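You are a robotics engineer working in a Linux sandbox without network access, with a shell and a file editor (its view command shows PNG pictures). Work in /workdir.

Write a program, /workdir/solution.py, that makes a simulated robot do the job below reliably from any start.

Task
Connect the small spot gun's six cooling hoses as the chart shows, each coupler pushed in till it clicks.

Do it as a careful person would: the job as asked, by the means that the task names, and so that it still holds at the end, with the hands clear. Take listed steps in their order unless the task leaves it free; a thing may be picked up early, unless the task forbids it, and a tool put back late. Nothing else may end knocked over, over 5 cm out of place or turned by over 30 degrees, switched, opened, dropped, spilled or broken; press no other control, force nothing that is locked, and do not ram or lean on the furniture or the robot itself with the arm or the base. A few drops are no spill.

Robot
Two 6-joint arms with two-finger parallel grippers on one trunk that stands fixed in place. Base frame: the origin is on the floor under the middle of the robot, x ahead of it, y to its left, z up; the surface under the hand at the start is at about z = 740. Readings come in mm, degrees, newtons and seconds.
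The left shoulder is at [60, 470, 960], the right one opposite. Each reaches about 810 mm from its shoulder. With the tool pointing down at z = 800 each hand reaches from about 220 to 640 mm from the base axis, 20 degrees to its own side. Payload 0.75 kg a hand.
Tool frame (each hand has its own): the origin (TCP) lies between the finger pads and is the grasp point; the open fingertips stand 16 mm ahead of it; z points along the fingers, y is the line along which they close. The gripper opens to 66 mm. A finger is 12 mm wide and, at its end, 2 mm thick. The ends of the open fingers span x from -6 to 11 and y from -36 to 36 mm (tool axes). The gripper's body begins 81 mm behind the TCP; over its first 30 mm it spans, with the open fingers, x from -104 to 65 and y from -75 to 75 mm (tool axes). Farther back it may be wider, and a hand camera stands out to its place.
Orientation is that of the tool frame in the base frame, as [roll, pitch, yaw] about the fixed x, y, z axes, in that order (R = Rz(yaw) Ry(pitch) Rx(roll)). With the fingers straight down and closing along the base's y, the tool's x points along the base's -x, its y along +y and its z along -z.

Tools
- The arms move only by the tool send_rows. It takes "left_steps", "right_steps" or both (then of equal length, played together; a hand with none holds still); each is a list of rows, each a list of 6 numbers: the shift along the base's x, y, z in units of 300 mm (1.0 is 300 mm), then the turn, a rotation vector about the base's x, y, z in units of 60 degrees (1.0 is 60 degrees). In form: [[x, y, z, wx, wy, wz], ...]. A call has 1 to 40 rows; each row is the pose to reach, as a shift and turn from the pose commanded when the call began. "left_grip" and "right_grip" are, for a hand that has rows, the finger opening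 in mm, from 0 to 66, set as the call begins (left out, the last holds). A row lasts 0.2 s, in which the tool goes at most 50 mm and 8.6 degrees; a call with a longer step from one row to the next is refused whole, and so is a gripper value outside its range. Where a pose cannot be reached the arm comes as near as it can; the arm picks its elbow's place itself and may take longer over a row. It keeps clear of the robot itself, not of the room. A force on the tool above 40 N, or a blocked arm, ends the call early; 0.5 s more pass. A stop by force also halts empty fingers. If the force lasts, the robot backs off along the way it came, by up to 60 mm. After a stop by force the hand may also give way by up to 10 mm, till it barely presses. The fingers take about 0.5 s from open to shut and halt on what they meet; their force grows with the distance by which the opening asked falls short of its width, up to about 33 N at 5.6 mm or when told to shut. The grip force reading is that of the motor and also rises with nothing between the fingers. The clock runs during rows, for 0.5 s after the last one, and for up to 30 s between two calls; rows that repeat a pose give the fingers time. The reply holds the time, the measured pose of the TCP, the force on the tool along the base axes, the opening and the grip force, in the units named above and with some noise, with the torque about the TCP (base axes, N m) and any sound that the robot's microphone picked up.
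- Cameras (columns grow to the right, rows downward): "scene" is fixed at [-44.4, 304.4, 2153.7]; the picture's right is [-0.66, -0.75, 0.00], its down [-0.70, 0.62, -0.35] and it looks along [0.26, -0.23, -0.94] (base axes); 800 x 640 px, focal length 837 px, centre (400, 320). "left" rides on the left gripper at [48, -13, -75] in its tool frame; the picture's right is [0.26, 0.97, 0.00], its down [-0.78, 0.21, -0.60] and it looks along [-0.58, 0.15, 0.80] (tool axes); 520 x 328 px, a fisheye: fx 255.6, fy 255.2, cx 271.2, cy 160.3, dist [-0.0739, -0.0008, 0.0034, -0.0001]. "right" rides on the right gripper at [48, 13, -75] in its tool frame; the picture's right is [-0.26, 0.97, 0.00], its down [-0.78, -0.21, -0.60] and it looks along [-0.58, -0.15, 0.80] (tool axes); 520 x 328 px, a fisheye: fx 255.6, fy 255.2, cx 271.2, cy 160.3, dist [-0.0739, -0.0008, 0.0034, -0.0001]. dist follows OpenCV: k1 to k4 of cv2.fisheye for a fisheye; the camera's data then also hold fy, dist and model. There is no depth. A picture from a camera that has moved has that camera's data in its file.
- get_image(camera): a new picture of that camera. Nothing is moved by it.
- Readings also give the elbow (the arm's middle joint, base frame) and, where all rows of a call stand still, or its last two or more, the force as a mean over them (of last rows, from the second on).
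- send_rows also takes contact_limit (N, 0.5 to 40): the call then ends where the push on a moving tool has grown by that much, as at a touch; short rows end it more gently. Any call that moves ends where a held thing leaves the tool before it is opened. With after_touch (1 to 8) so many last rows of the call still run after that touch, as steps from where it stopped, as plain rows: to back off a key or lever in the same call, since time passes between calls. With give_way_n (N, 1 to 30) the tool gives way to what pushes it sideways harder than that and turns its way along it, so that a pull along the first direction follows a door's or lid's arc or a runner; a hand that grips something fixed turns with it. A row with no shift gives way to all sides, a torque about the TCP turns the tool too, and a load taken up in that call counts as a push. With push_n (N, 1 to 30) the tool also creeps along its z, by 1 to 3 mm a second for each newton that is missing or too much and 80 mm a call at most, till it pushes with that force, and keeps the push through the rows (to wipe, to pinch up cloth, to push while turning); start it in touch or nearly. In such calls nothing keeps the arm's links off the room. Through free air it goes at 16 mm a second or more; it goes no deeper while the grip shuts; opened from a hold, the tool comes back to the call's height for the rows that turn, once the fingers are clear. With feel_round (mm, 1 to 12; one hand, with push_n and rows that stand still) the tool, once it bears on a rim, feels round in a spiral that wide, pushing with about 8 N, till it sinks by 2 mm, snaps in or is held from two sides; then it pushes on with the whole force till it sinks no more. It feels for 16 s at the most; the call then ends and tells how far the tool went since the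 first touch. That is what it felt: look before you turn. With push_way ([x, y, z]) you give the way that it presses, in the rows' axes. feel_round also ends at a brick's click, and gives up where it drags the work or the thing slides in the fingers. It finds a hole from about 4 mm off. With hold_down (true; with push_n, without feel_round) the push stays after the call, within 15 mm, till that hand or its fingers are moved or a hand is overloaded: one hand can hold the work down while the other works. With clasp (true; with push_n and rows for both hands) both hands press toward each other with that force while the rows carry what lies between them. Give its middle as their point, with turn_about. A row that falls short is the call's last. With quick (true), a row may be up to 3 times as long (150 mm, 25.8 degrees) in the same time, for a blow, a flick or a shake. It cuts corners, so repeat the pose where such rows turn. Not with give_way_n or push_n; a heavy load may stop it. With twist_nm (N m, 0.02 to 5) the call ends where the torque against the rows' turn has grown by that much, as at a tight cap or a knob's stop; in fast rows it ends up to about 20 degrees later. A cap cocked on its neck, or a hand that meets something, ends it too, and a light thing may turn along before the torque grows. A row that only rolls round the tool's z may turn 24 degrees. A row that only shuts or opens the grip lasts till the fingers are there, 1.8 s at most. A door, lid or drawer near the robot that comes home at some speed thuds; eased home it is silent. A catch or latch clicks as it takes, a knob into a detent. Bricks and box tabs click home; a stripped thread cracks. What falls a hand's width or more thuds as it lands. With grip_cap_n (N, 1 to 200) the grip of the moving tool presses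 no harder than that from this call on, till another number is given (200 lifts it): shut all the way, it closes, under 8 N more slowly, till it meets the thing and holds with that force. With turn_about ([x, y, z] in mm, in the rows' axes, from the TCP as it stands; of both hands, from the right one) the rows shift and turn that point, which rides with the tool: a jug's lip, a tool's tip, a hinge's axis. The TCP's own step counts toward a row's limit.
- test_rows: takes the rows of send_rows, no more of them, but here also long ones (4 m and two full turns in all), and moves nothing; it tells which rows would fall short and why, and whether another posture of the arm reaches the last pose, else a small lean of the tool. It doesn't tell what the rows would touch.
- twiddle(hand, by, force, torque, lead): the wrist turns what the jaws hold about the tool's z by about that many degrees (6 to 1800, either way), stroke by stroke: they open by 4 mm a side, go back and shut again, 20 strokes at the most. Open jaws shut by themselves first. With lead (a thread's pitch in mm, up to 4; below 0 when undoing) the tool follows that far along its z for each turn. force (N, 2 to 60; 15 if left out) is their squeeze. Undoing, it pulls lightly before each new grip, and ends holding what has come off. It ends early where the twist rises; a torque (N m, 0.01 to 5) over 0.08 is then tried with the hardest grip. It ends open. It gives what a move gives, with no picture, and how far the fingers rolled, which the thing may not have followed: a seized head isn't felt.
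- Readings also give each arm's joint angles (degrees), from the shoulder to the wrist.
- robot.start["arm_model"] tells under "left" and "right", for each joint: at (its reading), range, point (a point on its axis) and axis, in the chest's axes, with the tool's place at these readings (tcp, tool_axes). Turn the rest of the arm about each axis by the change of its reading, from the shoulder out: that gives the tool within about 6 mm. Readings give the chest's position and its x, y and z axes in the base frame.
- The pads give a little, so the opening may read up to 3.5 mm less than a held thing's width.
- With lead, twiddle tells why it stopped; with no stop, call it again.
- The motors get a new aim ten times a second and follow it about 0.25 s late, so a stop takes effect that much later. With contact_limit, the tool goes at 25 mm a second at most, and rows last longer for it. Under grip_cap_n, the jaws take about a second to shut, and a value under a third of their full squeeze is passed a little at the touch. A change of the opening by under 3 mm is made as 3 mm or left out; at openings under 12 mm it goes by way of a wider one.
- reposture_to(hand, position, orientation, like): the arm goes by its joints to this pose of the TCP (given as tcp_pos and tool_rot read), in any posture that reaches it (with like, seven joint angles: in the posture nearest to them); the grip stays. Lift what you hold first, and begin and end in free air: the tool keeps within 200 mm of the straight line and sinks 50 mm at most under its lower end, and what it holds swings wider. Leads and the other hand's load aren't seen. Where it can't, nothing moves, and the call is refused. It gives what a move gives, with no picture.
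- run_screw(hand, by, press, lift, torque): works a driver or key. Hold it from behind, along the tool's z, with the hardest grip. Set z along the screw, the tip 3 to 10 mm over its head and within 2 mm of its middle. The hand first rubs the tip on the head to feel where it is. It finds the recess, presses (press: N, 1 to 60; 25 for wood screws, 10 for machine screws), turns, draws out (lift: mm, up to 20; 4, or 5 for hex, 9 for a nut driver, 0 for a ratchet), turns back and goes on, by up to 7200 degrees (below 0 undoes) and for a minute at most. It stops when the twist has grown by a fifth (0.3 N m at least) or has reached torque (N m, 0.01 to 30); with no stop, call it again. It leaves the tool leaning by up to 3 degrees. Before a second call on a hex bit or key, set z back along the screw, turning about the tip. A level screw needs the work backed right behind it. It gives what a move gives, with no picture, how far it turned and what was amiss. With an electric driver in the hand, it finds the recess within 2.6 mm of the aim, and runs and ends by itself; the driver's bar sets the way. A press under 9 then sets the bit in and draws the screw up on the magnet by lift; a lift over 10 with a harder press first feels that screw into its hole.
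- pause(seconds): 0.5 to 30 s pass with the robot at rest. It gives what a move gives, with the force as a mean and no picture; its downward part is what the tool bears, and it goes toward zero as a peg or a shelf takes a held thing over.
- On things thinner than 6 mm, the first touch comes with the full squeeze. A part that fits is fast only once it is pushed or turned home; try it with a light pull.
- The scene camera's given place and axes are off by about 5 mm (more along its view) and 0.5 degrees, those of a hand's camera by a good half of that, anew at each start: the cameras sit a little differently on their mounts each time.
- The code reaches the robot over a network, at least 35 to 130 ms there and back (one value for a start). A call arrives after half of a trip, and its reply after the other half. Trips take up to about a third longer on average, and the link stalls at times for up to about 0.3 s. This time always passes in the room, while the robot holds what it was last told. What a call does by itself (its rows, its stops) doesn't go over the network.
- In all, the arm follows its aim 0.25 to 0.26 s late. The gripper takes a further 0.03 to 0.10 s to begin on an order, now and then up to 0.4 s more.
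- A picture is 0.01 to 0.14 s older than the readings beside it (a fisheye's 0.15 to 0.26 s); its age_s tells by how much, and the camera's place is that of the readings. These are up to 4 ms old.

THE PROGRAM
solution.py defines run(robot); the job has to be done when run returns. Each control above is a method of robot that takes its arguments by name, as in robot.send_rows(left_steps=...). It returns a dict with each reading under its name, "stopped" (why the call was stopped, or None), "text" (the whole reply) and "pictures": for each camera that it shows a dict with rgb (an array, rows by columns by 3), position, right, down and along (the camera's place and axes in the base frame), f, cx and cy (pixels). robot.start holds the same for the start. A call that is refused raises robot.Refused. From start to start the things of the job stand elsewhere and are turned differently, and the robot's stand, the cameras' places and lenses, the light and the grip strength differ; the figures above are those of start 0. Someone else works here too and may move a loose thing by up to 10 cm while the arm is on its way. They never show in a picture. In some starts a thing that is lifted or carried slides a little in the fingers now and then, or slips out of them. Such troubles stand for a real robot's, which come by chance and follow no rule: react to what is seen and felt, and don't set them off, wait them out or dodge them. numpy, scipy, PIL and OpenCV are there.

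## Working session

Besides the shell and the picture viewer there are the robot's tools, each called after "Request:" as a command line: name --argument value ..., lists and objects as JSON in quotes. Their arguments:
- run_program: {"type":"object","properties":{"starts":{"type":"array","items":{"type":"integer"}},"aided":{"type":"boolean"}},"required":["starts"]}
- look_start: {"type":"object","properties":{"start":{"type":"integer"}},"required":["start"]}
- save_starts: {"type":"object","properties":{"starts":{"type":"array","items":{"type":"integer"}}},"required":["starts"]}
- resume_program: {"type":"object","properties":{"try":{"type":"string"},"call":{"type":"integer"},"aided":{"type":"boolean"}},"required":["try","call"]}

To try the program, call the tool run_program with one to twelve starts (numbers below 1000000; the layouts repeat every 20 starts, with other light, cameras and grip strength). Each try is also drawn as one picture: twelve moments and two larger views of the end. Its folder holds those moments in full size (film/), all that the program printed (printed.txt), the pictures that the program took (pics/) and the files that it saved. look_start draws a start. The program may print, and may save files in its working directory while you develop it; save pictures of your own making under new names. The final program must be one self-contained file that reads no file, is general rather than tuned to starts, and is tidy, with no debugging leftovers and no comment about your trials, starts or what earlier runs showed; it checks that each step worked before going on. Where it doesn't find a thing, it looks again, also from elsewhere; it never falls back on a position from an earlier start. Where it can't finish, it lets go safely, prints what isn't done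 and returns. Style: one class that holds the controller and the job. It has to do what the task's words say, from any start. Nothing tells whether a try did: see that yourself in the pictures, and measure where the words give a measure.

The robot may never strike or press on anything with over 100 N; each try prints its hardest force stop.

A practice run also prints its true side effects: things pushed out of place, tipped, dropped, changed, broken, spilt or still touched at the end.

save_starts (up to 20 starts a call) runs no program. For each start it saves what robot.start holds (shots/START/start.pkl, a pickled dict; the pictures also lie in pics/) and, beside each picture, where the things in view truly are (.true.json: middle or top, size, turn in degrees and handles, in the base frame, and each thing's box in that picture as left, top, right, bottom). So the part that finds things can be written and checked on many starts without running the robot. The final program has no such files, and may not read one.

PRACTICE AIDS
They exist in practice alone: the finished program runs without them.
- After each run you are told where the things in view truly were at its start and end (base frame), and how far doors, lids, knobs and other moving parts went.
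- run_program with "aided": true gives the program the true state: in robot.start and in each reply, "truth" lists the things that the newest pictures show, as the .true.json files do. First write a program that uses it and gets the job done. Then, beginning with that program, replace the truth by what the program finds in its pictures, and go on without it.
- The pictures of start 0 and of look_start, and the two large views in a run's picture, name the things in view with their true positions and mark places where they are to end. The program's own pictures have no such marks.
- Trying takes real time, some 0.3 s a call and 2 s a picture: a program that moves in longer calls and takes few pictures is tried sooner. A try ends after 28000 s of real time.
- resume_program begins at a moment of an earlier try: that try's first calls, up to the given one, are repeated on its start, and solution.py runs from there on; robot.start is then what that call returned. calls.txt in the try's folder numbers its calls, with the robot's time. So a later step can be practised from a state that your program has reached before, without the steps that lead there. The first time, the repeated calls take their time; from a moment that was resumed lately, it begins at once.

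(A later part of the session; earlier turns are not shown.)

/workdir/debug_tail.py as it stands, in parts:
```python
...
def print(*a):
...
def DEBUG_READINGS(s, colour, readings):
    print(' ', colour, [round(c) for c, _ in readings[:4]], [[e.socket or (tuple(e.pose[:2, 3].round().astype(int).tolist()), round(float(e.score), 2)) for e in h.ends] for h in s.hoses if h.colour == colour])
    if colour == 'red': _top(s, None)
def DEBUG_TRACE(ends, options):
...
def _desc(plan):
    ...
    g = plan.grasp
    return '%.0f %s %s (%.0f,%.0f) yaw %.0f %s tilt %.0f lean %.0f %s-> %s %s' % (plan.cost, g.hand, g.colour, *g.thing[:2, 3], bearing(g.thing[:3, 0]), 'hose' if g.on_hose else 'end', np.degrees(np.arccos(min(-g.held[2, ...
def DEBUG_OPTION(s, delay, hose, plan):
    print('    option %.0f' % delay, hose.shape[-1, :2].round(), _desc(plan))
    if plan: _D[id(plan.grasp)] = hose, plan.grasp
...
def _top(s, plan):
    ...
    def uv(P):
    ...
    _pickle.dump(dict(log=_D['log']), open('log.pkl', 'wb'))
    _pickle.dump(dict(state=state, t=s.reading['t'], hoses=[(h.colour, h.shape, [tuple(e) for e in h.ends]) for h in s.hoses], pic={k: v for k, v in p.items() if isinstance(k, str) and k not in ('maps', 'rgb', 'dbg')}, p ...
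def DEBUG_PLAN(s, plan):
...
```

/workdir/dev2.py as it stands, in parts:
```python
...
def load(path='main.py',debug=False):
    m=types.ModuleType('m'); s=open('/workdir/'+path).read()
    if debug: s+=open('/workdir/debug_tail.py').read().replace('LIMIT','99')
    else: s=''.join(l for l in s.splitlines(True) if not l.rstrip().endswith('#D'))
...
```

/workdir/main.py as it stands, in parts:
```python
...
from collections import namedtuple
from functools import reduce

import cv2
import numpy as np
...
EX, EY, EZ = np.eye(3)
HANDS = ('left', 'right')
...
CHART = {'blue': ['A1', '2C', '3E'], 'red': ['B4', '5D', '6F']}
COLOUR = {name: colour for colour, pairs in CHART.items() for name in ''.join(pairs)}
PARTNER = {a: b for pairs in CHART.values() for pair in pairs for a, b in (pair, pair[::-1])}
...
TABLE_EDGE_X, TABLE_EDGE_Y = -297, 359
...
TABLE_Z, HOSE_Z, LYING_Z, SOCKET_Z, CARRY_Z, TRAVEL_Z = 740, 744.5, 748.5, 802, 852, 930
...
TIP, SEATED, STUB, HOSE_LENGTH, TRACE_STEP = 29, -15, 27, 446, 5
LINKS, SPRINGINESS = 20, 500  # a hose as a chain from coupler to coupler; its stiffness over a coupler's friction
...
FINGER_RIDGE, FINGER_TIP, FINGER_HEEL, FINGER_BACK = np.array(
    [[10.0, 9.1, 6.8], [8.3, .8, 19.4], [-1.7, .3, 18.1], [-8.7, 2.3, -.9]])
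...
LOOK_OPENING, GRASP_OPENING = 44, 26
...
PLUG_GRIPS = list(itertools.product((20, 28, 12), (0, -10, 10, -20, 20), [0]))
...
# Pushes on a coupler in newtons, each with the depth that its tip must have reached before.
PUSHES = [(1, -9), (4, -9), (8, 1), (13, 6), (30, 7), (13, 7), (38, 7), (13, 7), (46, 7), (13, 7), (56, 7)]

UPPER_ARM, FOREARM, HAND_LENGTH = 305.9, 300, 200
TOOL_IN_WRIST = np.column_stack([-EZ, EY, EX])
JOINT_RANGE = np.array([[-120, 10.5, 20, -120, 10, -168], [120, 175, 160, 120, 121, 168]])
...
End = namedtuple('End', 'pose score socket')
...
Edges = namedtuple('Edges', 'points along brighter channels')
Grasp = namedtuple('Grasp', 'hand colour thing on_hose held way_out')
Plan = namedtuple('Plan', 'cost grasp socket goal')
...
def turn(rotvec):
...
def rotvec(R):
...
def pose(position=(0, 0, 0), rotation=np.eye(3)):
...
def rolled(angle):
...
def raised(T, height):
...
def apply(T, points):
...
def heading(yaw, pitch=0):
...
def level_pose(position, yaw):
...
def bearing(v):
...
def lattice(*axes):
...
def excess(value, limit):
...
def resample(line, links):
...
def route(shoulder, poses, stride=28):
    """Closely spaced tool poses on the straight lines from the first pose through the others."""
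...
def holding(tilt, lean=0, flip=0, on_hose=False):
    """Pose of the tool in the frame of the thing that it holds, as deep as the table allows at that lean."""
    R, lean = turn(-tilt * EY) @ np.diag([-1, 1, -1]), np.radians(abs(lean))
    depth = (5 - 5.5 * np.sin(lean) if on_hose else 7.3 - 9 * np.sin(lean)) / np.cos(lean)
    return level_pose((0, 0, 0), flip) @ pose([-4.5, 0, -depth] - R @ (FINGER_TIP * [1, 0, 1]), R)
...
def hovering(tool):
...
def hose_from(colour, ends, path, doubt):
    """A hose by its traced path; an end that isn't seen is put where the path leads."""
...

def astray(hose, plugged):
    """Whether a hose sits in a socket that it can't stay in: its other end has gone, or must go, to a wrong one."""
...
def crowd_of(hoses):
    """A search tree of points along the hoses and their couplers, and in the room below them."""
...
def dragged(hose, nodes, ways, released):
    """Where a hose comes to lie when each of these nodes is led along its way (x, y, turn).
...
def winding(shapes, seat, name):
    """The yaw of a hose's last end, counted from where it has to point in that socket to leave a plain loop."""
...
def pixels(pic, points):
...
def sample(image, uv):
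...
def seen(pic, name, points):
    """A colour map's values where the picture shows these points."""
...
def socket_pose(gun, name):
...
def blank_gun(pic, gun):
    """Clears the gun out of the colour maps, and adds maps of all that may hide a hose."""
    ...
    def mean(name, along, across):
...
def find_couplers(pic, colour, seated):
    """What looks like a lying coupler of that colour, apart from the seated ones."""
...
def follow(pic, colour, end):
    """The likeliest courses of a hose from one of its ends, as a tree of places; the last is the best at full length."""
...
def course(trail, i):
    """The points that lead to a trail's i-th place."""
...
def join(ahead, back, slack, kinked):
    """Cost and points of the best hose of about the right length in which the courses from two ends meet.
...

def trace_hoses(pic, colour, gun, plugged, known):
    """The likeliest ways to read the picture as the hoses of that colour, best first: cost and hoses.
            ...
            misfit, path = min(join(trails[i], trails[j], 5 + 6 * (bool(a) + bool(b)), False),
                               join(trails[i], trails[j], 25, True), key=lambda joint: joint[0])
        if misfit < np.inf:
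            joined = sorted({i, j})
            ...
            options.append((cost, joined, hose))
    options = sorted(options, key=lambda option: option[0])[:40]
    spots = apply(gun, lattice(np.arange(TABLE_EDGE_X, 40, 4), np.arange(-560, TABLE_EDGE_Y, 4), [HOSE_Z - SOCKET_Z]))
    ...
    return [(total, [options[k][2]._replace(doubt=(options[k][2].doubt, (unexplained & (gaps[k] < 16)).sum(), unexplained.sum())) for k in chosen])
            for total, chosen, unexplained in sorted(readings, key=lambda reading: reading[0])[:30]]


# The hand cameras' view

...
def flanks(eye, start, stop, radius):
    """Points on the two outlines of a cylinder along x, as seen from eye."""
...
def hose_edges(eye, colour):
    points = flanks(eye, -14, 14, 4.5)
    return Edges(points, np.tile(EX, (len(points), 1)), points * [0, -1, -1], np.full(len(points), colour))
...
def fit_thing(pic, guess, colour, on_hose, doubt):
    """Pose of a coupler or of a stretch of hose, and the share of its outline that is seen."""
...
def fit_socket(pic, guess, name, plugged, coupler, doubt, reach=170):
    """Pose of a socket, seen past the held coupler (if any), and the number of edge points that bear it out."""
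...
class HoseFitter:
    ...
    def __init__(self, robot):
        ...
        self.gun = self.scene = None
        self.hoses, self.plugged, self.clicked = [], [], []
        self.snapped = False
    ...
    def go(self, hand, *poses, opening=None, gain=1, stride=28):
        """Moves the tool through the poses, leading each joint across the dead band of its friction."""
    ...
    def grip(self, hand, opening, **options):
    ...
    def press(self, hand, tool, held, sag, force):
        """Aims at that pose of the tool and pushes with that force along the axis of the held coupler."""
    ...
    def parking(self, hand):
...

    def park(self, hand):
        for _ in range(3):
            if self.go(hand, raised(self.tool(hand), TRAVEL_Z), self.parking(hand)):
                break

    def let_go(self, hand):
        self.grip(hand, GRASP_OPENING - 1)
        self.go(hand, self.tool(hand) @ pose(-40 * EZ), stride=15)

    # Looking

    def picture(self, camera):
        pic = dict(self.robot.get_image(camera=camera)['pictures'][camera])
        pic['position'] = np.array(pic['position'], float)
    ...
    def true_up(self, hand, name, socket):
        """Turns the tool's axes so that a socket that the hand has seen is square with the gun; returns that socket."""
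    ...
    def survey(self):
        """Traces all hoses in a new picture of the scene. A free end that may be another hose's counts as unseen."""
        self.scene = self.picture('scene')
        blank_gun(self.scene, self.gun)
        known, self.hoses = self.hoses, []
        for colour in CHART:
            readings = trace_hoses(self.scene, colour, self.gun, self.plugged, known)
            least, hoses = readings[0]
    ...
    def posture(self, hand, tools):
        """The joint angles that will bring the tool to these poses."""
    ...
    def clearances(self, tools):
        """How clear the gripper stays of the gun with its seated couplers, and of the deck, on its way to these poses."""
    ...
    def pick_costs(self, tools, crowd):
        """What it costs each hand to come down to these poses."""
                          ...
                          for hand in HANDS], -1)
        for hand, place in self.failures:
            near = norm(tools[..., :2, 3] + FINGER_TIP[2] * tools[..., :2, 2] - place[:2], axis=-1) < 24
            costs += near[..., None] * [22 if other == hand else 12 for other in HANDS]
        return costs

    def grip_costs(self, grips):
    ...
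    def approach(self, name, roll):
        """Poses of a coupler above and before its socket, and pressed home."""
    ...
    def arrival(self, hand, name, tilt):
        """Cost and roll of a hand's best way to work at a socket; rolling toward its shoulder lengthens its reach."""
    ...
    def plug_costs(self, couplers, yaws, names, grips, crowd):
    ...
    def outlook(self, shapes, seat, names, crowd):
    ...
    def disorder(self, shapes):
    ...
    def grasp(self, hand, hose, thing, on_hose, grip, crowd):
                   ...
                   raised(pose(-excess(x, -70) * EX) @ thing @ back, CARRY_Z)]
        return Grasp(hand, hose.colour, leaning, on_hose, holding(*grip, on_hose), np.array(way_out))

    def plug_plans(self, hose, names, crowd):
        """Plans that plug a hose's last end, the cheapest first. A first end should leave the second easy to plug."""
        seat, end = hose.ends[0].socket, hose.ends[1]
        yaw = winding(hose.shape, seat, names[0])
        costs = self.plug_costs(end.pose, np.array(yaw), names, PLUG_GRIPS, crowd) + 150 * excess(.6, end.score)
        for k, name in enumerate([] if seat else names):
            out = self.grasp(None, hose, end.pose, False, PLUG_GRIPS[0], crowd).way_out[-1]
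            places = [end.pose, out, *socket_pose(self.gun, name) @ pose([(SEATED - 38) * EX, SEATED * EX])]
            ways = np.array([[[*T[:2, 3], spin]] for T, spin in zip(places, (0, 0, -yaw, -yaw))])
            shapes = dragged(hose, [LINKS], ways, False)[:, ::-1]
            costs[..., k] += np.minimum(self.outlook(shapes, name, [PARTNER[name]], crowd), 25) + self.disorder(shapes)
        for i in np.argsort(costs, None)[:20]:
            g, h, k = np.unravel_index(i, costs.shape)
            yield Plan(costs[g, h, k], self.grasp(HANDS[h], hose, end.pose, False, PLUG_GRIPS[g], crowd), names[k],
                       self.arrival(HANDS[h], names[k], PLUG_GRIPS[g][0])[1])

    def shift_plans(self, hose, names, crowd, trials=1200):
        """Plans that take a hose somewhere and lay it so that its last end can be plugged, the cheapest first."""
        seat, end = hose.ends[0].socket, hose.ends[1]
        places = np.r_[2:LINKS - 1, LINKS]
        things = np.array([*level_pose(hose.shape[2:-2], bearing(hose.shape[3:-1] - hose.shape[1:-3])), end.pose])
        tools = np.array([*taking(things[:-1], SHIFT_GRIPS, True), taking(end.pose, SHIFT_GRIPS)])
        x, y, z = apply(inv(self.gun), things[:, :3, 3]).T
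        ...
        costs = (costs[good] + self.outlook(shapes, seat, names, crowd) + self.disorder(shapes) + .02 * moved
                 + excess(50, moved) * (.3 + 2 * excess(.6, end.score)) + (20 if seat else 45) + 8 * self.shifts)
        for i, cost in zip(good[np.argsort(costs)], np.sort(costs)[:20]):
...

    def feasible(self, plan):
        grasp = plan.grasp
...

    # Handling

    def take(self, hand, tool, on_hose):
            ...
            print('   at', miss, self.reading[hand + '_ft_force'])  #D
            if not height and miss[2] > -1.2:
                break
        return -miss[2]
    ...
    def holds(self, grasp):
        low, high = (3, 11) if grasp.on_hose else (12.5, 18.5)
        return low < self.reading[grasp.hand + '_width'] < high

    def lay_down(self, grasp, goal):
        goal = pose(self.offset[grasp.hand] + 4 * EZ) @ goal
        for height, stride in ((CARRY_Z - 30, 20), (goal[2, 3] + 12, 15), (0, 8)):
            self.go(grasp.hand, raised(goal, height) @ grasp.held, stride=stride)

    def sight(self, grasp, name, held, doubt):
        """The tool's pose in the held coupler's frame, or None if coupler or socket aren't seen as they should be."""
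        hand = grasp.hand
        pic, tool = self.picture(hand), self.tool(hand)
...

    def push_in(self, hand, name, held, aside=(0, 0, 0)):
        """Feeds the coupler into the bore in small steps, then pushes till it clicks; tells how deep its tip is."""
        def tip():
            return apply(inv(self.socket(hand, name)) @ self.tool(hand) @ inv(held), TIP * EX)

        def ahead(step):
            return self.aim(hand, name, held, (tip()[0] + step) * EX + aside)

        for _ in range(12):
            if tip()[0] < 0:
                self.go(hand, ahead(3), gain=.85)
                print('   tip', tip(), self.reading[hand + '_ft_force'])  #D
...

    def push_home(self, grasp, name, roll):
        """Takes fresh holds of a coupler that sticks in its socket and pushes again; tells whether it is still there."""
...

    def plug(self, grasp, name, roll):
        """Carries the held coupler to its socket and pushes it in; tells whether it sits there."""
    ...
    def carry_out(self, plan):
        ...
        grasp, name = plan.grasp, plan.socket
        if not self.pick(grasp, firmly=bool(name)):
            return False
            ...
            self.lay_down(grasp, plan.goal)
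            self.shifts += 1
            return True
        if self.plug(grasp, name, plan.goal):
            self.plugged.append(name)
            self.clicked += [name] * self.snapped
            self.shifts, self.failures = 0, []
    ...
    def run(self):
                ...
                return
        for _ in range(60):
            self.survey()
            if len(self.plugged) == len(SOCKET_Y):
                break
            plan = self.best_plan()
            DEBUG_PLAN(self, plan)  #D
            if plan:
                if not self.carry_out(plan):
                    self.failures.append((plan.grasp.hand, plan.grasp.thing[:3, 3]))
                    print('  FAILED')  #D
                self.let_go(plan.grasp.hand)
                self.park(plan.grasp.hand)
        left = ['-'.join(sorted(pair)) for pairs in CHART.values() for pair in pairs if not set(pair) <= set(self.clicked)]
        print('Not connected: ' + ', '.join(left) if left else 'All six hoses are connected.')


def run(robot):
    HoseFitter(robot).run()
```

View /workdir/v/m.png

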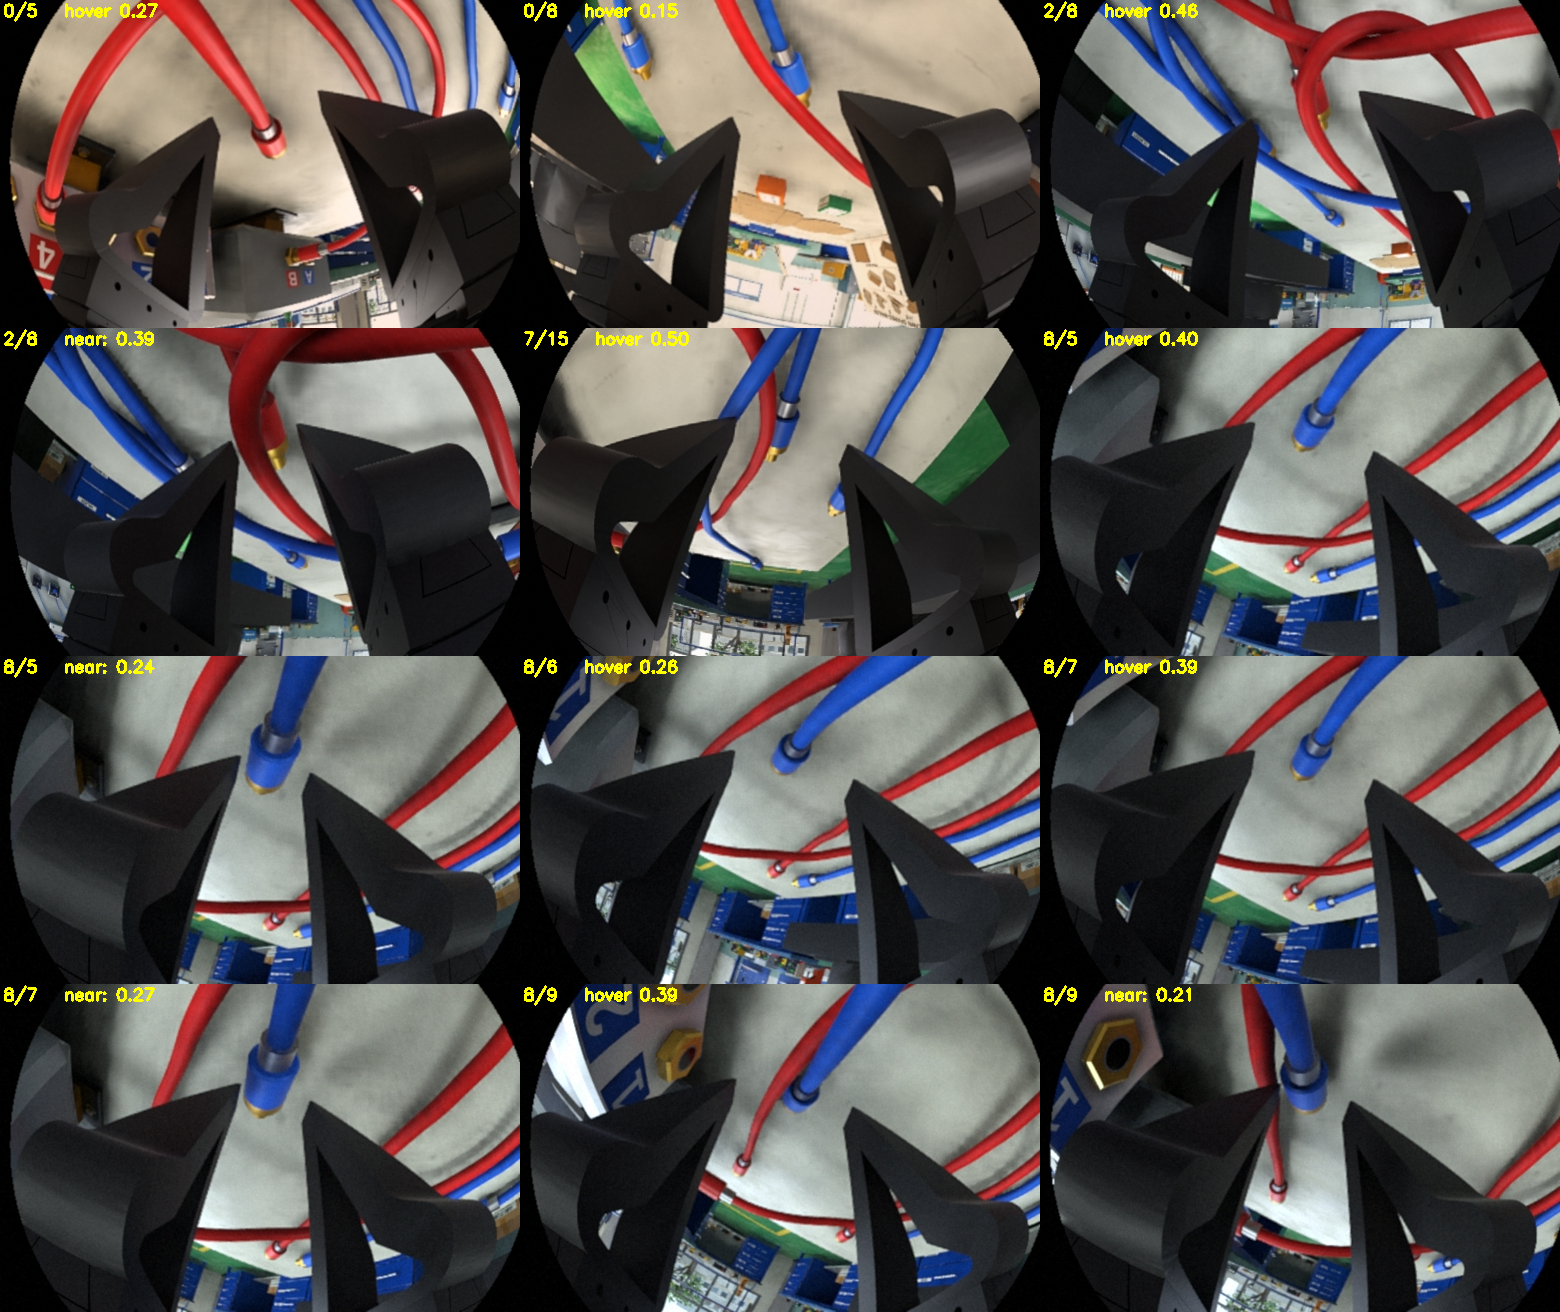

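```bash
cd /workdir && cp main.py main_v5pre.py && cat > ed1.py <<'E'
s=open('main.py').read()
def rep(a,b,n=1):
    global s
    assert s.count(a)==n,(s.count(a),a)
    s=s.replace(a,b)
def between(a,b,new):
    global s
    i=s.index(a); j=s.index(b,i); s=s[:i]+new+s[j:]

rep("Grasp = namedtuple('Grasp', 'hand colour thing on_hose held way_out')","Grasp = namedtuple('Grasp', 'hand colour thing on_hose held way_out seat')")
rep("""(13, 7), (56, 7)]
""","""(13, 7), (56, 7)]
PULLS = (13, 30, 13, 38, 13, 46, 13, 56)
""")
rep("depth = (5 - 5.5 * np.sin(lean) if on_hose","depth = (4 - 5 * np.sin(lean) if on_hose")
rep("flanks(eye, -14, 14, 4.5)","flanks(eye, -14, 14, 4.1)")
rep('''def astray(hose, plugged):''','''def reverse(hose):
    return hose._replace(shape=hose.shape[::-1], ends=hose.ends[::-1])


def astray(hose, plugged):''')
between('def trace_hoses(','# The hand cameras','''def possible_hoses(pic, colour, ends, plugged, known):
    """Hoses between any two ends or from one alone, best first: cost, the ends' numbers, and the hose.

    A hose is the likelier for lying where one of the known hoses lay, and for joining the sockets that it should.
    """
    trails, options = [follow(pic, colour, end) for end in ends], []
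    for i, j in itertools.combinations_with_replacement(range(len(ends)), 2):
        if i == j:
            misfit, path = trails[i].cost[-1] + 6, course(trails[i], -1)
        else:
            slack = 5 + 6 * (bool(ends[i].socket) + bool(ends[j].socket))
            misfit, path = min(join(trails[i], trails[j], slack, False), join(trails[i], trails[j], 25, True),
                               key=lambda joint: joint[0])
        if misfit < np.inf:
            joined = sorted({i, j})
            hose = hose_from(colour, [ends[k] for k in joined], path, misfit)
            stayed = any(norm(hose.shape - old.shape[::way], axis=1).max() < 18 for old in known for way in (1, -1))
            merit = sum(30 * (ends[k].score - .4) for k in joined) + 5 * stayed - 12 * astray(hose, plugged)
            options.append((misfit - merit, joined, hose))
    DEBUG_TRACE(ends, sorted(options, key=lambda option: option[0]))  #D
    return sorted(options, key=lambda option: option[0])[:40]


def trace_hoses(pic, colour, gun, plugged, known):
    """The likeliest ways to read the picture as the hoses of that colour, best first: cost and hoses.

    A good reading accounts for all seated couplers and for all that has the colour, and for nothing twice.
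    """
    seated = [End(socket_pose(gun, name) @ pose(SEATED * EX), 1, name) for name in plugged if COLOUR[name] == colour]
    options = possible_hoses(pic, colour, seated + find_couplers(pic, colour, seated), plugged, known)
    shapes = [hose.shape for *_, hose in options]
    spots = apply(gun, lattice(np.arange(TABLE_EDGE_X, 40, 4), np.arange(-560, TABLE_EDGE_Y, 4), [HOSE_Z - SOCKET_Z]))
    spots = pixels(pic, spots[seen(pic, colour, spots) > .6])
    gaps = np.array([KDTree(pixels(pic, resample(shape, 200))).query(spots)[0] for shape in shapes] + [99 + spots[:, 0]])
    marks = [resample(shape, 2 * LINKS)[:, :2] for shape in shapes]
    shared = np.array([(KDTree(resample(shape, 200)[:, :2]).query(marks)[0] < 4).sum(1) for shape in shapes])
    readings = []
    for count in range(len(CHART[colour]) + 1):
        for chosen in itertools.combinations(range(len(options)), count):
            used = [j for k in chosen for j in options[k][1]]
            if len(set(used)) == len(used):
                unexplained = gaps[[*chosen, -1]].min(0) > 6.5
                twice = sum(.5 * shared[pair] + 3 * excess(shared[pair], 24) for pair in itertools.combinations(chosen, 2))
                missing = 30 * (len(CHART[colour]) - count) + 100 * len(set(range(len(seated))) - set(used))
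                hoses = [options[k][2]._replace(doubt=options[k][2].doubt + .3 * (gaps[k][unexplained] < 16).sum())
                         for k in chosen]
                readings.append((sum(options[k][0] for k in chosen) + .3 * unexplained.sum() + twice + missing, hoses))
    return sorted(readings, key=lambda reading: reading[0])[:30]


def covers(pic, upper, lower):
    """How surely one hose lies across another (0 to 1): where they cross, the upper one keeps its colour."""
    def roughness(hose, other):
        line = resample(hose.shape, 250)
        near = KDTree(resample(other.shape, 250)[:, :2]).query(line[1:, :2])[0] < 7
        lanes = line + np.array([-2, 0, 2])[:, None, None] * heading(bearing(np.gradient(line, axis=0)) + 90)
        colours = sample(pic['rgb'].astype(np.float32), pixels(pic, lanes))
        return norm(np.diff(colours, axis=1), axis=-1).mean(0)[near].sum()

    a, b = roughness(upper, lower), roughness(lower, upper)
    return np.clip(4 * (b - a) / (a + b + 1), 0, 1)


def occupied(pic, gun, name):
    """Whether a coupler is seen in that socket."""
    body = apply(socket_pose(gun, name), lattice((-26, -22, -18, -14), (-5, 0, 5), [0]))
    return seen(pic, COLOUR[name], body).mean() > .3


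''')

# park / let_go
between("    def park(self, hand):","    # Looking",'''    def park(self, hand):
        """Withdraws the hand. If a hose holds it back, it goes down again, opens wider and turns out of the hose."""
        low = self.tool(hand)
        for twist in (0, 25, -25, 0):
            if self.go(hand, raised(self.tool(hand), TRAVEL_Z), self.parking(hand)):
                break
            self.go(hand, low, pose(low[:3, 3], turn(twist * EZ) @ low[:3, :3]), opening=LOOK_OPENING)

    def let_go(self, hand):
        self.grip(hand, GRASP_OPENING - 1)
        self.go(hand, self.tool(hand) @ pose(-40 * EZ), stride=15)

''')
rep('''        blank_gun(self.scene, self.gun)
        known,''','''        blank_gun(self.scene, self.gun)
        self.plugged = [name for name in self.plugged if occupied(self.scene, self.gun, name)]
        self.clicked &= set(self.plugged)
        known,''')
rep("self.hoses, self.plugged, self.clicked = [], [], []","self.hoses, self.plugged, self.clicked = [], [], set()")
rep("holding(*grip, on_hose), np.array(way_out))","holding(*grip, on_hose), np.array(way_out), None)")

between("    def plug_plans(self","    def shift_plans(",'''    def plug_plans(self, hose, names, crowd):
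        """Plans that plug a hose's last end, the cheapest first.

        A first end should leave the second easy to plug, and should rather pull the hose than push it into a heap.
        """
        other, end = hose.ends
        yaw = winding(hose.shape, other.socket, names[0])
        costs = self.plug_costs(end.pose, np.array(yaw), names, PLUG_GRIPS, crowd)
        costs += 150 * excess(.6, end.score) + 25 * (not other.score) + 4 * excess(hose.doubt, 22)
        for k, name in enumerate([] if other.socket else names):
            out = self.grasp(None, hose, end.pose, False, PLUG_GRIPS[0], crowd).way_out[-1]
            places = [end.pose, out, *socket_pose(self.gun, name) @ pose([(SEATED - 38) * EX, SEATED * EX])]
            ways = np.array([[[*T[:2, 3], spin]] for T, spin in zip(places, (0, 0, -yaw, -yaw))])
            shapes = dragged(hose, [LINKS], ways, False)[:, ::-1]
            costs[..., k] += (np.minimum(self.outlook(shapes, name, [PARTNER[name]], crowd), 25) + self.disorder(shapes)
                              + .5 * excess(290, norm((places[-1] - other.pose)[:2, 3])))
        for i in np.argsort(costs, None)[:20]:
            g, h, k = np.unravel_index(i, costs.shape)
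            yield Plan(costs[g, h, k], self.grasp(HANDS[h], hose, end.pose, False, PLUG_GRIPS[g], crowd), names[k],
                       self.arrival(HANDS[h], names[k], PLUG_GRIPS[g][0])[1])

''')
rep(" + (20 if seat else 45) + 8 * self.shifts)",")")
between("    def feasible(self","    # Handling",'''    def unplug_plans(self, hose, crowd):
        """Plans that pull out a hose's first end and lay it so far off that a free second end is drawn along."""
        end, other = hose.ends
        spots = apply(self.gun, lattice(np.arange(-230, -100, 40), np.arange(-480, 300, 30), [LYING_Z - SOCKET_Z]))
        away = spots - other.pose[:3, 3]
        goals = level_pose(spots, np.clip(bearing(away), -50, 50))
        misses = abs(norm(away, axis=1) - (.7 if other.socket else 1.25) * HOSE_LENGTH)
        layings = self.pick_costs(goals @ holding(20), crowd) + .15 * misses[:, None] + 8 * self.rng.random((len(spots), 2))
        arrivals, rolls = np.transpose([self.arrival(hand, end.socket, 20) for hand in HANDS])
        costs = .5 * layings + arrivals + 20 * bool(other.score) + self.misgivings(end.pose[:2, 3])
        for i in np.argsort(costs, None)[:20]:
            g, h = np.unravel_index(i, costs.shape)
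            way_out = self.approach(end.socket, rolls[h])[1::-1]
            grasp = Grasp(HANDS[h], hose.colour, end.pose @ rolled(rolls[h]), False, holding(20), way_out, end.socket)
            yield Plan(costs[g, h], grasp, None, goals[g])

    def feasible(self, plan):
        grasp = plan.grasp
        tool = grasp.thing @ grasp.held
        onward = self.approach(plan.socket, plan.goal) if plan.socket else [raised(plan.goal, CARRY_Z), plan.goal]
        way = [self.parking(grasp.hand), raised(hovering(tool), TRAVEL_Z), hovering(tool), tool,
               *np.concatenate([grasp.way_out, onward]) @ grasp.held]
        q = self.posture(grasp.hand, route(self.shoulder[grasp.hand], way))
        on_table = np.array([tool] * (not grasp.seat) + way[-1:] * (not plan.socket))
        return (((JOINT_RANGE[0] < q) & (q < JOINT_RANGE[1])).all() and abs(np.diff(q, axis=0)).max() < 40
                and np.min(self.clearances(on_table)) > 0)

    def turn_of(self, hose, others):
        """A cost that sets the order of loose hoses: first those on top and near the gun, which loops would cover."""
        gaps = np.maximum(-apply(inv(self.gun), hose.shape)[:, 0], 0)
        burden = sum(covers(self.scene, other, hose) for other in others if not other.ends[1].socket)
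        return np.interp(gaps, (0, 45, 130, 300), (0, 100, 170, 205)).mean() + 45 * burden

    def choices(self, hose):
        """What can be done with a hose, as pairs of a fixed cost and plans that are only made when they are asked for.

        A mistake is undone first. Next comes a hose that is half done; it is taken out again if it makes no headway.
        """
        others = [other for other in self.hoses if other is not hose]
        crowd, (seat, last) = crowd_of(others), (end.socket for end in hose.ends)
        pairs = [pair for pair in CHART[hose.colour] if not set(pair) & set(self.plugged)]
        faulty = [way for way in (hose, reverse(hose))
                  if way.ends[0].socket and (astray(way, self.plugged) or way.ends[0].socket not in self.clicked)]
        if faulty:
            yield from ((-300, self.unplug_plans(way, crowd)) for way in faulty)
        elif seat and not last:
            yield -100, self.plug_plans(hose, [PARTNER[seat]], crowd)
            yield -80 + 8 * self.shifts, self.shift_plans(hose, [PARTNER[seat]], crowd)
            yield 30 - 12 * (self.shifts + len(self.failures)), self.unplug_plans(hose, crowd)
        elif pairs and not seat:
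            delay = self.turn_of(hose, others)
            for way in (hose, reverse(hose)):
                names = [pair[int(way.shape[-1, 1] < way.shape[0, 1])] for pair in pairs]
                yield delay, self.plug_plans(way, names, crowd)
                yield delay + 45 + 8 * self.shifts, self.shift_plans(way, names, crowd)
        elif seat and hose.doubt > 28 and any(COLOUR[pair[0]] == hose.colour for pair in self.missing()):
            yield 600 - hose.doubt, self.unplug_plans(hose, crowd)

    def best_plan(self):
        best = None
        for fixed, plans in sorted((choice for hose in self.hoses for choice in self.choices(hose)), key=itemgetter(0)):
            if best is None or fixed < best.cost:
                plan = next(filter(self.feasible, plans), None)
                DEBUG_OPTION(self, fixed, plans, plan)  #D
                if plan and (best is None or fixed + plan.cost < best.cost):
                    best = plan._replace(cost=fixed + plan.cost)
        return best

    def missing(self):
        """The chart's pairs of sockets that no hose is seen to join with both couplers clicked in."""
        joined = [{end.socket for end in hose.ends} & self.clicked for hose in self.hoses]
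        return [pair for pairs in CHART.values() for pair in pairs if set(pair) not in joined]

''')
rep('''        for hand, place in self.failures:
            near = norm(tools[..., :2, 3] + FINGER_TIP[2] * tools[..., :2, 2] - place[:2], axis=-1) < 24
            costs += near[..., None] * [22 if other == hand else 12 for other in HANDS]
        return costs
''','''        return costs + self.misgivings(tools[..., :2, 3] + FINGER_TIP[2] * tools[..., :2, 2])

    def misgivings(self, places):
        """What it costs each hand to try again where a plan has failed."""
        return sum((norm(places - place[:2], axis=-1) < 24)[..., None] * [22 if other == hand else 12 for other in HANDS]
                   for hand, place in self.failures)
''')
rep("from functools import reduce\n","from functools import reduce\nfrom operator import itemgetter\n")
s=s.replace("key=lambda option: option[0]","key=itemgetter(0)").replace("key=lambda reading: reading[0]","key=itemgetter(0)").replace(""",
                               key=lambda joint: joint[0])""",""",
                               key=itemgetter(0))""")

# handling
rep('''            if not height and miss[2] > -1.2:
                break''','''            if not height and miss[2] > -1.2 or self.reading[hand + '_ft_force'][2] > 18:
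                break''')
rep("low, high = (3, 11)","low, high = (4.6, 11)")
between("    def lay_down(self","    def sight(",'''    def lay_down(self, grasp, goal):
        """Lowers the held thing at the goal, or where it has got to if its hose doesn't let it go there."""
        hand, goal = grasp.hand, pose(self.offset[grasp.hand] + 6 * EZ) @ goal
        for height, stride in ((CARRY_Z - 30, 20), (goal[2, 3] + 12, 15), (0, 8)):
            if not self.go(hand, raised(goal, height) @ grasp.held, stride=stride):
                goal[:2, 3] = (self.tool(hand) @ inv(grasp.held))[:2, 3]

''')
between("    def push_home(self","    def plug(self",'''    def take_seated(self, grasp, name, roll):
        """Takes hold of a coupler that sits in a socket; tells whether one is seen there."""
        hand = grasp.hand
        guess = self.socket(hand, name) @ pose((SEATED - 2) * EX) @ rolled(roll)
        self.go(hand, guess @ grasp.held @ pose(-30 * EZ), stride=12)
        coupler, share = fit_thing(self.picture(hand), guess, grasp.colour, False, [4, 3, 3, .01, 3, 3])
        print('  lodged', (inv(guess) @ coupler)[:3, 3], round(share, 2))  #D
        if share > .35:
            self.take(hand, coupler @ grasp.held, False)
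            self.grip(hand, 0, grip_cap_n=200)
            print('  width', self.reading[hand + '_width'], self.reading[hand + '_finger_force'])  #D
        return share > .35

    def push_home(self, grasp, name, roll):
        """Takes fresh holds of a coupler that sticks in its socket and pushes again; tells whether it is still there."""
        grasp = grasp._replace(held=holding(20))
        for _ in range(3):
            self.let_go(grasp.hand)
            if not self.take_seated(grasp, name, roll):
                return False
            held = self.sight(grasp, name, grasp.held, 3)
            if held is not None:
                self.push_in(grasp.hand, name, held)
            if self.snapped:
                break
        return True

    def unplug(self, grasp):
        """Pulls a coupler out of its socket and lifts it; tells whether it is held."""
        hand, name, roll = grasp.hand, grasp.seat, rotvec(inv(self.gun) @ grasp.thing)[0]
        self.skew[hand] = self.gun_skew[hand]
        hover = hovering(pose(self.gun_offset[hand]) @ grasp.thing @ grasp.held)
        if not self.go(hand, raised(hover, TRAVEL_Z), hover, opening=GRASP_OPENING):
            return False
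        guess = self.socket(hand, name)
        socket, count = fit_socket(self.picture(hand), guess, name, self.plugged, None, [6, 6, 6, 1.5, 1.5, 1.5])
        print('  seat', (socket - guess)[:3, 3], rotvec(socket), round(count))  #D
        if count < 25:
            return False
        self.true_up(hand, name, socket)
        if not self.take_seated(grasp, name, roll):
            return False
        held = self.sight(grasp, name, grasp.held, 3)
        if held is None:
            return False
        sag, start = self.sag(hand), self.tip(hand, name, held)[0]
        for force in PULLS:
            if not self.press(hand, self.aim(hand, name, held, (self.tip(hand, name, held)[0] - 2.5) * EX), held, sag, -force):
                sag = np.zeros(6)
            print('   pull', force, self.tip(hand, name, held), self.reading[hand + '_ft_force'], self.reading[hand + '_width'], 'STOP' * bool(self.reading['stopped']))  #D
            if self.tip(hand, name, held)[0] < start - 12:
                break
        self.press(hand, self.tool(hand), held, sag, 0)
        if not self.holds(grasp) or self.tip(hand, name, held)[0] > start - 10:
            return False
        self.clicked.discard(name)
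        self.go(hand, self.aim(hand, name, held, -14 * EX), *pose(self.gun_offset[hand]) @ grasp.way_out @ grasp.held,
                stride=15)
        return self.holds(grasp)

''')
rep('''    def push_in(self, hand, name, held, aside=(0, 0, 0)):
        """Feeds the coupler into the bore in small steps, then pushes till it clicks; tells how deep its tip is."""
        def tip():
            return apply(inv(self.socket(hand, name)) @ self.tool(hand) @ inv(held), TIP * EX)

        def ahead(step):
            return self.aim(hand, name, held, (tip()[0] + step) * EX + aside)

        for _ in range(12):
            if tip()[0] < 0:
''','''    def tip(self, hand, name, held):
        """Where the held coupler's tip is in the socket's frame."""
        return apply(inv(self.socket(hand, name)) @ self.tool(hand) @ inv(held), TIP * EX)

    def push_in(self, hand, name, held, aside=(0, 0, 0)):
        """Feeds the coupler into the bore in small steps, then pushes till it clicks; tells how deep its tip is."""
        tip = partial(self.tip, hand, name, held)

        def ahead(step):
            return self.aim(hand, name, held, (tip()[0] + step) * EX + aside)

        for _ in range(12):
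            if tip()[0] < 0:
''')
rep("from functools import reduce","from functools import partial, reduce")
rep("        if not self.pick(grasp, firmly=bool(name)):","        if not (self.unplug(grasp) if grasp.seat else self.pick(grasp, firmly=bool(name))):")
rep('''            self.shifts += 1
            return True''','''            self.shifts, self.failures = (0, []) if grasp.seat else (self.shifts + 1, self.failures)
            return True''')
rep("self.clicked += [name] * self.snapped","self.clicked |= {name} if self.snapped else set()")
between("        for _ in range(60):","\n\ndef run(robot)",'''        self.survey()
        for _ in range(100):
            if not self.missing():
                break
            plan = self.best_plan()
            DEBUG_PLAN(self, plan)  #D
            if plan:
                if not self.carry_out(plan):
                    self.failures.append((plan.grasp.hand, plan.grasp.thing[:3, 3]))
                    print('  FAILED')  #D
                self.let_go(plan.grasp.hand)
                self.park(plan.grasp.hand)
            self.survey()
        left = ', '.join('-'.join(sorted(pair)) for pair in self.missing())
        print('Not connected: ' + left if left else 'All six hoses are connected.')
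''')
open('main.py','w').write(s)

s=open('debug_tail.py').read()
rep('''def DEBUG_OPTION(s, delay, hose, plan):
    print(''','''def DEBUG_OPTION(s, delay, plans, plan):
    if not plan: return print('    option %.0f' % delay, plans.__name__, 'none')
    hose = plans.gi_frame.f_locals['hose']
    print(''')
rep("[tuple(e) for e in h.ends]) for h in s.hoses]","[tuple(e) for e in h.ends], h.doubt) for h in s.hoses]")
rep("for e in h.ends] for h in s.hoses if h.colour == colour])","for e in h.ends] + [round(h.doubt)] for h in s.hoses if h.colour == colour])")
rep("plan.socket or '~', plan.goal","plan.socket or (g.seat or '') + '~', plan.goal")
open('debug_tail.py','w').write(s)
E
python3 ed1.py && python3 -c "
from dev2 import *
m=load(); m=load(debug=True); print('ok')" && (time python3 rt.py 022) && python3 - <<'E'
import pickle,numpy as np,sys
O=pickle.load(open('/workdir/tmp/rt022.pkl','rb'))
for kind in (0,1,2):
    rows=[(h[3],s,c,h) for s,c,R,diff,t in O for r in R.values() for h in r[0][1] if sum(bool(e[2]) for e in h[2])==kind]
    print(kind,len(rows),np.percentile([r[0] for r in rows],[10,50,75,90,97,100]).round())
    print('  ',' '.join('%s/%d%s:%d%s'%(s,c,h[0][0],a,'?'*int(h[2][1][1]==0)) for a,s,c,h in rows if a>22+6*(kind==2) or h[2][1][1]==0)[:1500])
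print([(s,c,diff) for s,c,R,diff,t in O if diff])
print('astray',[(s,c) for s,c,R,diff,t in O for r in R.values() for h in r[0][1] if h[2][0][2] and h[2][1][2] and h[2][0][2]+h[2][1][2] not in 'A1A 2C2 3E3 B4B 5D5 6F6'])
E
```

```text
ok
274 3.937234387780628
0 790 [ 6.  7. 10. 15. 20. 47.]
   4/5b:12? 8/2r:22 8/20r:19? 8/21r:44 8/22r:20? 8/22r:26? 8/23r:16? 8/24r:16? 8/25r:18? 3/4r:15? 3/6r:12? 3/10r:12? 5/4r:35? 5/10b:9? 5/10b:11? 5/10r:32? 7/1r:46 7/8b:13? 6/6r:20? 6/7r:15? 1/1r:23 1/12b:22 1/13b:26 1/13b:41 10/1r:24 10/5b:13? 10/9r:32? 10/10r:33 10/11r:33 2/11r:19? 2/12r:20? 2/13r:23? 2/14r:14? 11/5r:11? 11/7b:15? 9/1r:16? 9/8r:11? 0/3b:16?
1 161 [ 7. 12. 21. 27. 32. 40.]
   4/15r:20? 8/20b:19? 3/11r:23 5/5r:18? 5/6r:18? 5/7r:18? 5/8r:18? 5/9r:17? 5/10r:36 5/11r:26? 5/12r:22? 5/13r:21? 5/14r:24? 5/15r:21? 5/16r:23? 5/17r:24? 5/18r:24? 5/19r:24? 5/20r:24? 5/21r:24? 5/22r:39 5/23r:34 5/24r:21? 5/25r:26? 5/26r:26? 5/27r:26? 5/28r:26? 5/29r:26? 5/30r:23? 5/31r:24? 5/32r:22? 5/33r:22? 5/34r:22? 5/35r:22? 7/14b:29? 7/16b:20? 1/4r:28 1/5r:28 1/6r:29 1/7r:30 1/8r:29 1/9r:29 1/10r:30 1/11r:32 10/7r:35 10/8r:33 10/14r:25? 10/14r:31? 11/6r:11? 0/14r:15?
2 669 [ 8. 12. 19. 26. 43. 50.]
   3/15r:39 5/10r:46 1/14r:43 1/15r:43 1/16r:46 1/17r:45 1/18r:47 1/19r:28 1/19r:48 1/20r:28 1/20r:47 1/21r:48 1/22r:47 1/23r:49 10/12r:44 10/13r:45 10/15r:40 10/16r:40 10/17r:28 10/17r:40 10/18r:29 10/18r:43 10/19r:30 10/19r:43 10/20r:29 10/20r:43 10/21r:29 10/21r:43 10/22r:29 10/22r:43 10/23r:29 10/23r:43 10/24r:30 10/24r:43 10/25r:29 10/25r:43 10/26r:30 10/26r:44 10/27r:29 10/27r:44 10/28r:29 10/28r:43 10/29r:29 10/29r:43 10/30r:29 10/30r:44 10/31r:29 10/31r:43 10/32r:29 10/32r:43 10/33r:29 10/33r:43 10/34r:29 10/34r:43 10/35r:30 10/35r:43 2/17b:28 2/17b:35
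[('8', 21, [frozenset({(480, 206), (366, -118)})]), ('5', 10, [frozenset({'4', 'B'}), frozenset({(522, 56), '5'})]), ('5', 22, [frozenset({'5', (520, 52)})]), ('5', 23, [frozenset({'5', (520, 52)})]), ('1', 4, [frozenset({(378, 174), '4'})]), ('1', 5, [frozenset({(378, 174), '4'})]), ('1', 6, [frozenset({'4', (398, 165)})]), ('1', 7, [frozenset({'4', (398, 165)})]), ('1', 8, [frozenset({'4', (398, 165)})]), ('1', 9, [frozenset({'4', (398, 165)})]), ('1', 10, [frozenset({'4', (398, 166)})]), ('1', 14, [frozenset({'4', 'B'})]), ('1', 15, [frozenset({'4', 'B'})]), ('1', 16, [frozenset({'4', 'B'})]), ('1', 17, [frozenset({'4', 'B'})]), ('1', 18, [frozenset({'4', 'B'})]), ('1', 19, [frozenset({'4', 'B'})]), ('1', 20, [frozenset({'4', 'B'})]), ('1', 21, [frozenset({'4', 'B'})]), ('1', 22, [frozenset({'4', 'B'})]), ('1', 23, [frozenset({'4', 'B'})]), ('10', 7, [frozenset({(378, 460), (412, -38)}), frozenset({(417, -132), '5'})]), ('10', 8, [frozenset({(414, -30), (314, 446)}), frozenset({'5', (422, -118)})]), ('10', 9, [frozenset({(426, -117), None})]), ('10', 10, [frozenset({(442, -112), (428, -26)})]), ('10', 11, [frozenset({(428, -25), (442, -112)})]), ('10', 12, [frozenset({'5', 'D'})]), ('10', 13, [frozenset({'5', 'D'})]), ('10', 14, [frozenset({None, 'D'}), frozenset({None, '5'})]), ('10', 15, [frozenset({'5', 'D'})]), ('10', 16, [frozenset({'5', 'D'})]), ('10', 17, [frozenset({'5', 'D'})]), ('10', 18, [frozenset({'5', 'D'})]), ('10', 19, [frozenset({'5', 'D'})]), ('10', 20, [frozenset({'5', 'D'})]), ('10', 21, [frozenset({'5', 'D'})]), ('10', 22, [frozenset({'5', 'D'})]), ('10', 23, [frozenset({'5', 'D'})]), ('10', 24, [frozenset({'5', 'D'})]), ('10', 25, [frozenset({'5', 'D'})]), ('10', 26, [frozenset({'5', 'D'})]), ('10', 27, [frozenset({'5', 'D'})]), ('10', 28, [frozenset({'5',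 'D'})]), ('10', 29, [frozenset({'5', 'D'})]), ('10', 30, [frozenset({'5', 'D'})]), ('10', 31, [frozenset({'5', 'D'})]), ('10', 32, [frozenset({'5', 'D'})]), ('10', 33, [frozenset({'5', 'D'})]), ('10', 34, [frozenset({'5', 'D'})]), ('10', 35, [frozenset({'5', 'D'})]), ('2', 17, [frozenset({'A', '1'})])]
astray []
real	9m29.842s
user	17m16.128s
sys	0m0.870s
```

```bash
cd /workdir && python3 rv.py 022 10/7 10/8 10/9 10/10 10/12 10/18 1/14 2/17; python3 rv.py 022 | grep "^10/" | head -24 | cut -c1-200
```

```text
10/1 r  [-25, -13] [(378,460,0.8),(414,-37,0.6)]9 [(458,-38,0.9),(452,463,0.8)]15 [(464,224,0.9),(506,-275,0.8)]24
10/2 r  [-49, -37] [(458,-38,0.9),(452,463,0.8)]15 [(443,-326,0.9),(462,170,0.9)]13 [(378,460,0.8),(414,-37,0.6)]9
10/3 r  [-48, -40] [(458,-38,0.9),(452,463,0.8)]13 [(378,460,0.8),(411,-29,0.6)]8 ['F',(458,155,0.8)]15
10/4 r  [-55, -51] ['F',(462,156,0.8)]15 [(455,-33,0.9),(451,468,0.8)]13 [(378,460,0.8),(411,-27,0.6)]9
10/5 b  [-49, -32] [(260,-256,0.9),(256,244,0.9)]6 [(398,-302,0.9),(486,156,0.8)]10 [(316,391,0.9),(276,-103,0.0)]13
10/5 r  [-52, -36] ['F',(438,15,0.9)]9 [(378,460,0.8),(412,-38,0.8)]11 [(431,466,0.8),(430,-34,0.8)]16
10/6 r  [-68, -51] ['F','6']9 [(412,-37,0.9),(378,460,0.8)]10 [(430,-35,0.9),(432,466,0.8)]13
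10/7 r DD [-50, -32] ['F','6']9 [(412,-38,0.9),(378,460,0.8)]15 ['5',(417,-132,0.9)]35
10/8 r DD [-53, -33] ['F','6']8 [(414,-30,0.9),(314,446,0.9)]16 ['5',(422,-118,0.9)]34
10/9 b  [-57, -40] [(260,-256,0.9),(256,244,0.9)]5 [(326,390,0.8),(273,-108,0.8)]15 [(446,180,0.8),(346,-308,0.9)]13
10/9 r D [-3, -1] ['F','6']14 ['5','D']20 [(426,-117,0.7),(370,-86,0.0)]33
10/10 b  [-58, -41] [(260,-256,0.9),(256,244,0.9)]6 [(326,390,0.8),(273,-108,0.8)]14 ['3',(346,-284,0.9)]16
10/10 r D [-47, -11] ['F','6']10 ['5','D']13 [(428,-26,0.9),(442,-112,0.7)]34
10/11 b  [-61, -44] [(260,-256,0.9),(256,244,0.9)]6 ['3','E']18 [(326,390,0.8),(273,-108,0.8)]15
10/11 r D [-43, -13] ['5','D']13 ['F','6']15 [(428,-25,0.9),(442,-112,0.8)]33
10/12 b  [-65, -47] [(260,-256,0.9),(256,244,0.9)]5 [(326,390,0.8),(273,-108,0.8)]7 ['3','E']22
10/12 r D [54, 79] ['F','6']26 ['5','D']44
10/13 b  [-68, -50] [(260,-256,0.9),(256,244,0.9)]5 ['A',(272,-41,0.8)]9 ['3','E']22
10/13 r D [44, 71] ['F','6']25 ['5','D']45
10/14 b  [-74, -55] ['A',(270,-32,0.8)]7 [(260,-256,0.9),(256,244,0.9)]6 ['3','E']22
10/14 r DD [31, 45] ['F','6']20 ['D',(527,-75,0.0)]25 ['5',(519,-56,0.0)]32
10/15 b  [-71, -51] [(260,-256,0.9),(256,244,0.9)]5 ['A',(300,0,0.9)]9 ['3','E']21
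10/15 r D [47, 65] ['F','6']26 ['5','D']41
10/16 b  [-73, -54] [(260,-256,0.9),(256,244,0.9)]6 ['A','1']11 ['3','E']21
```

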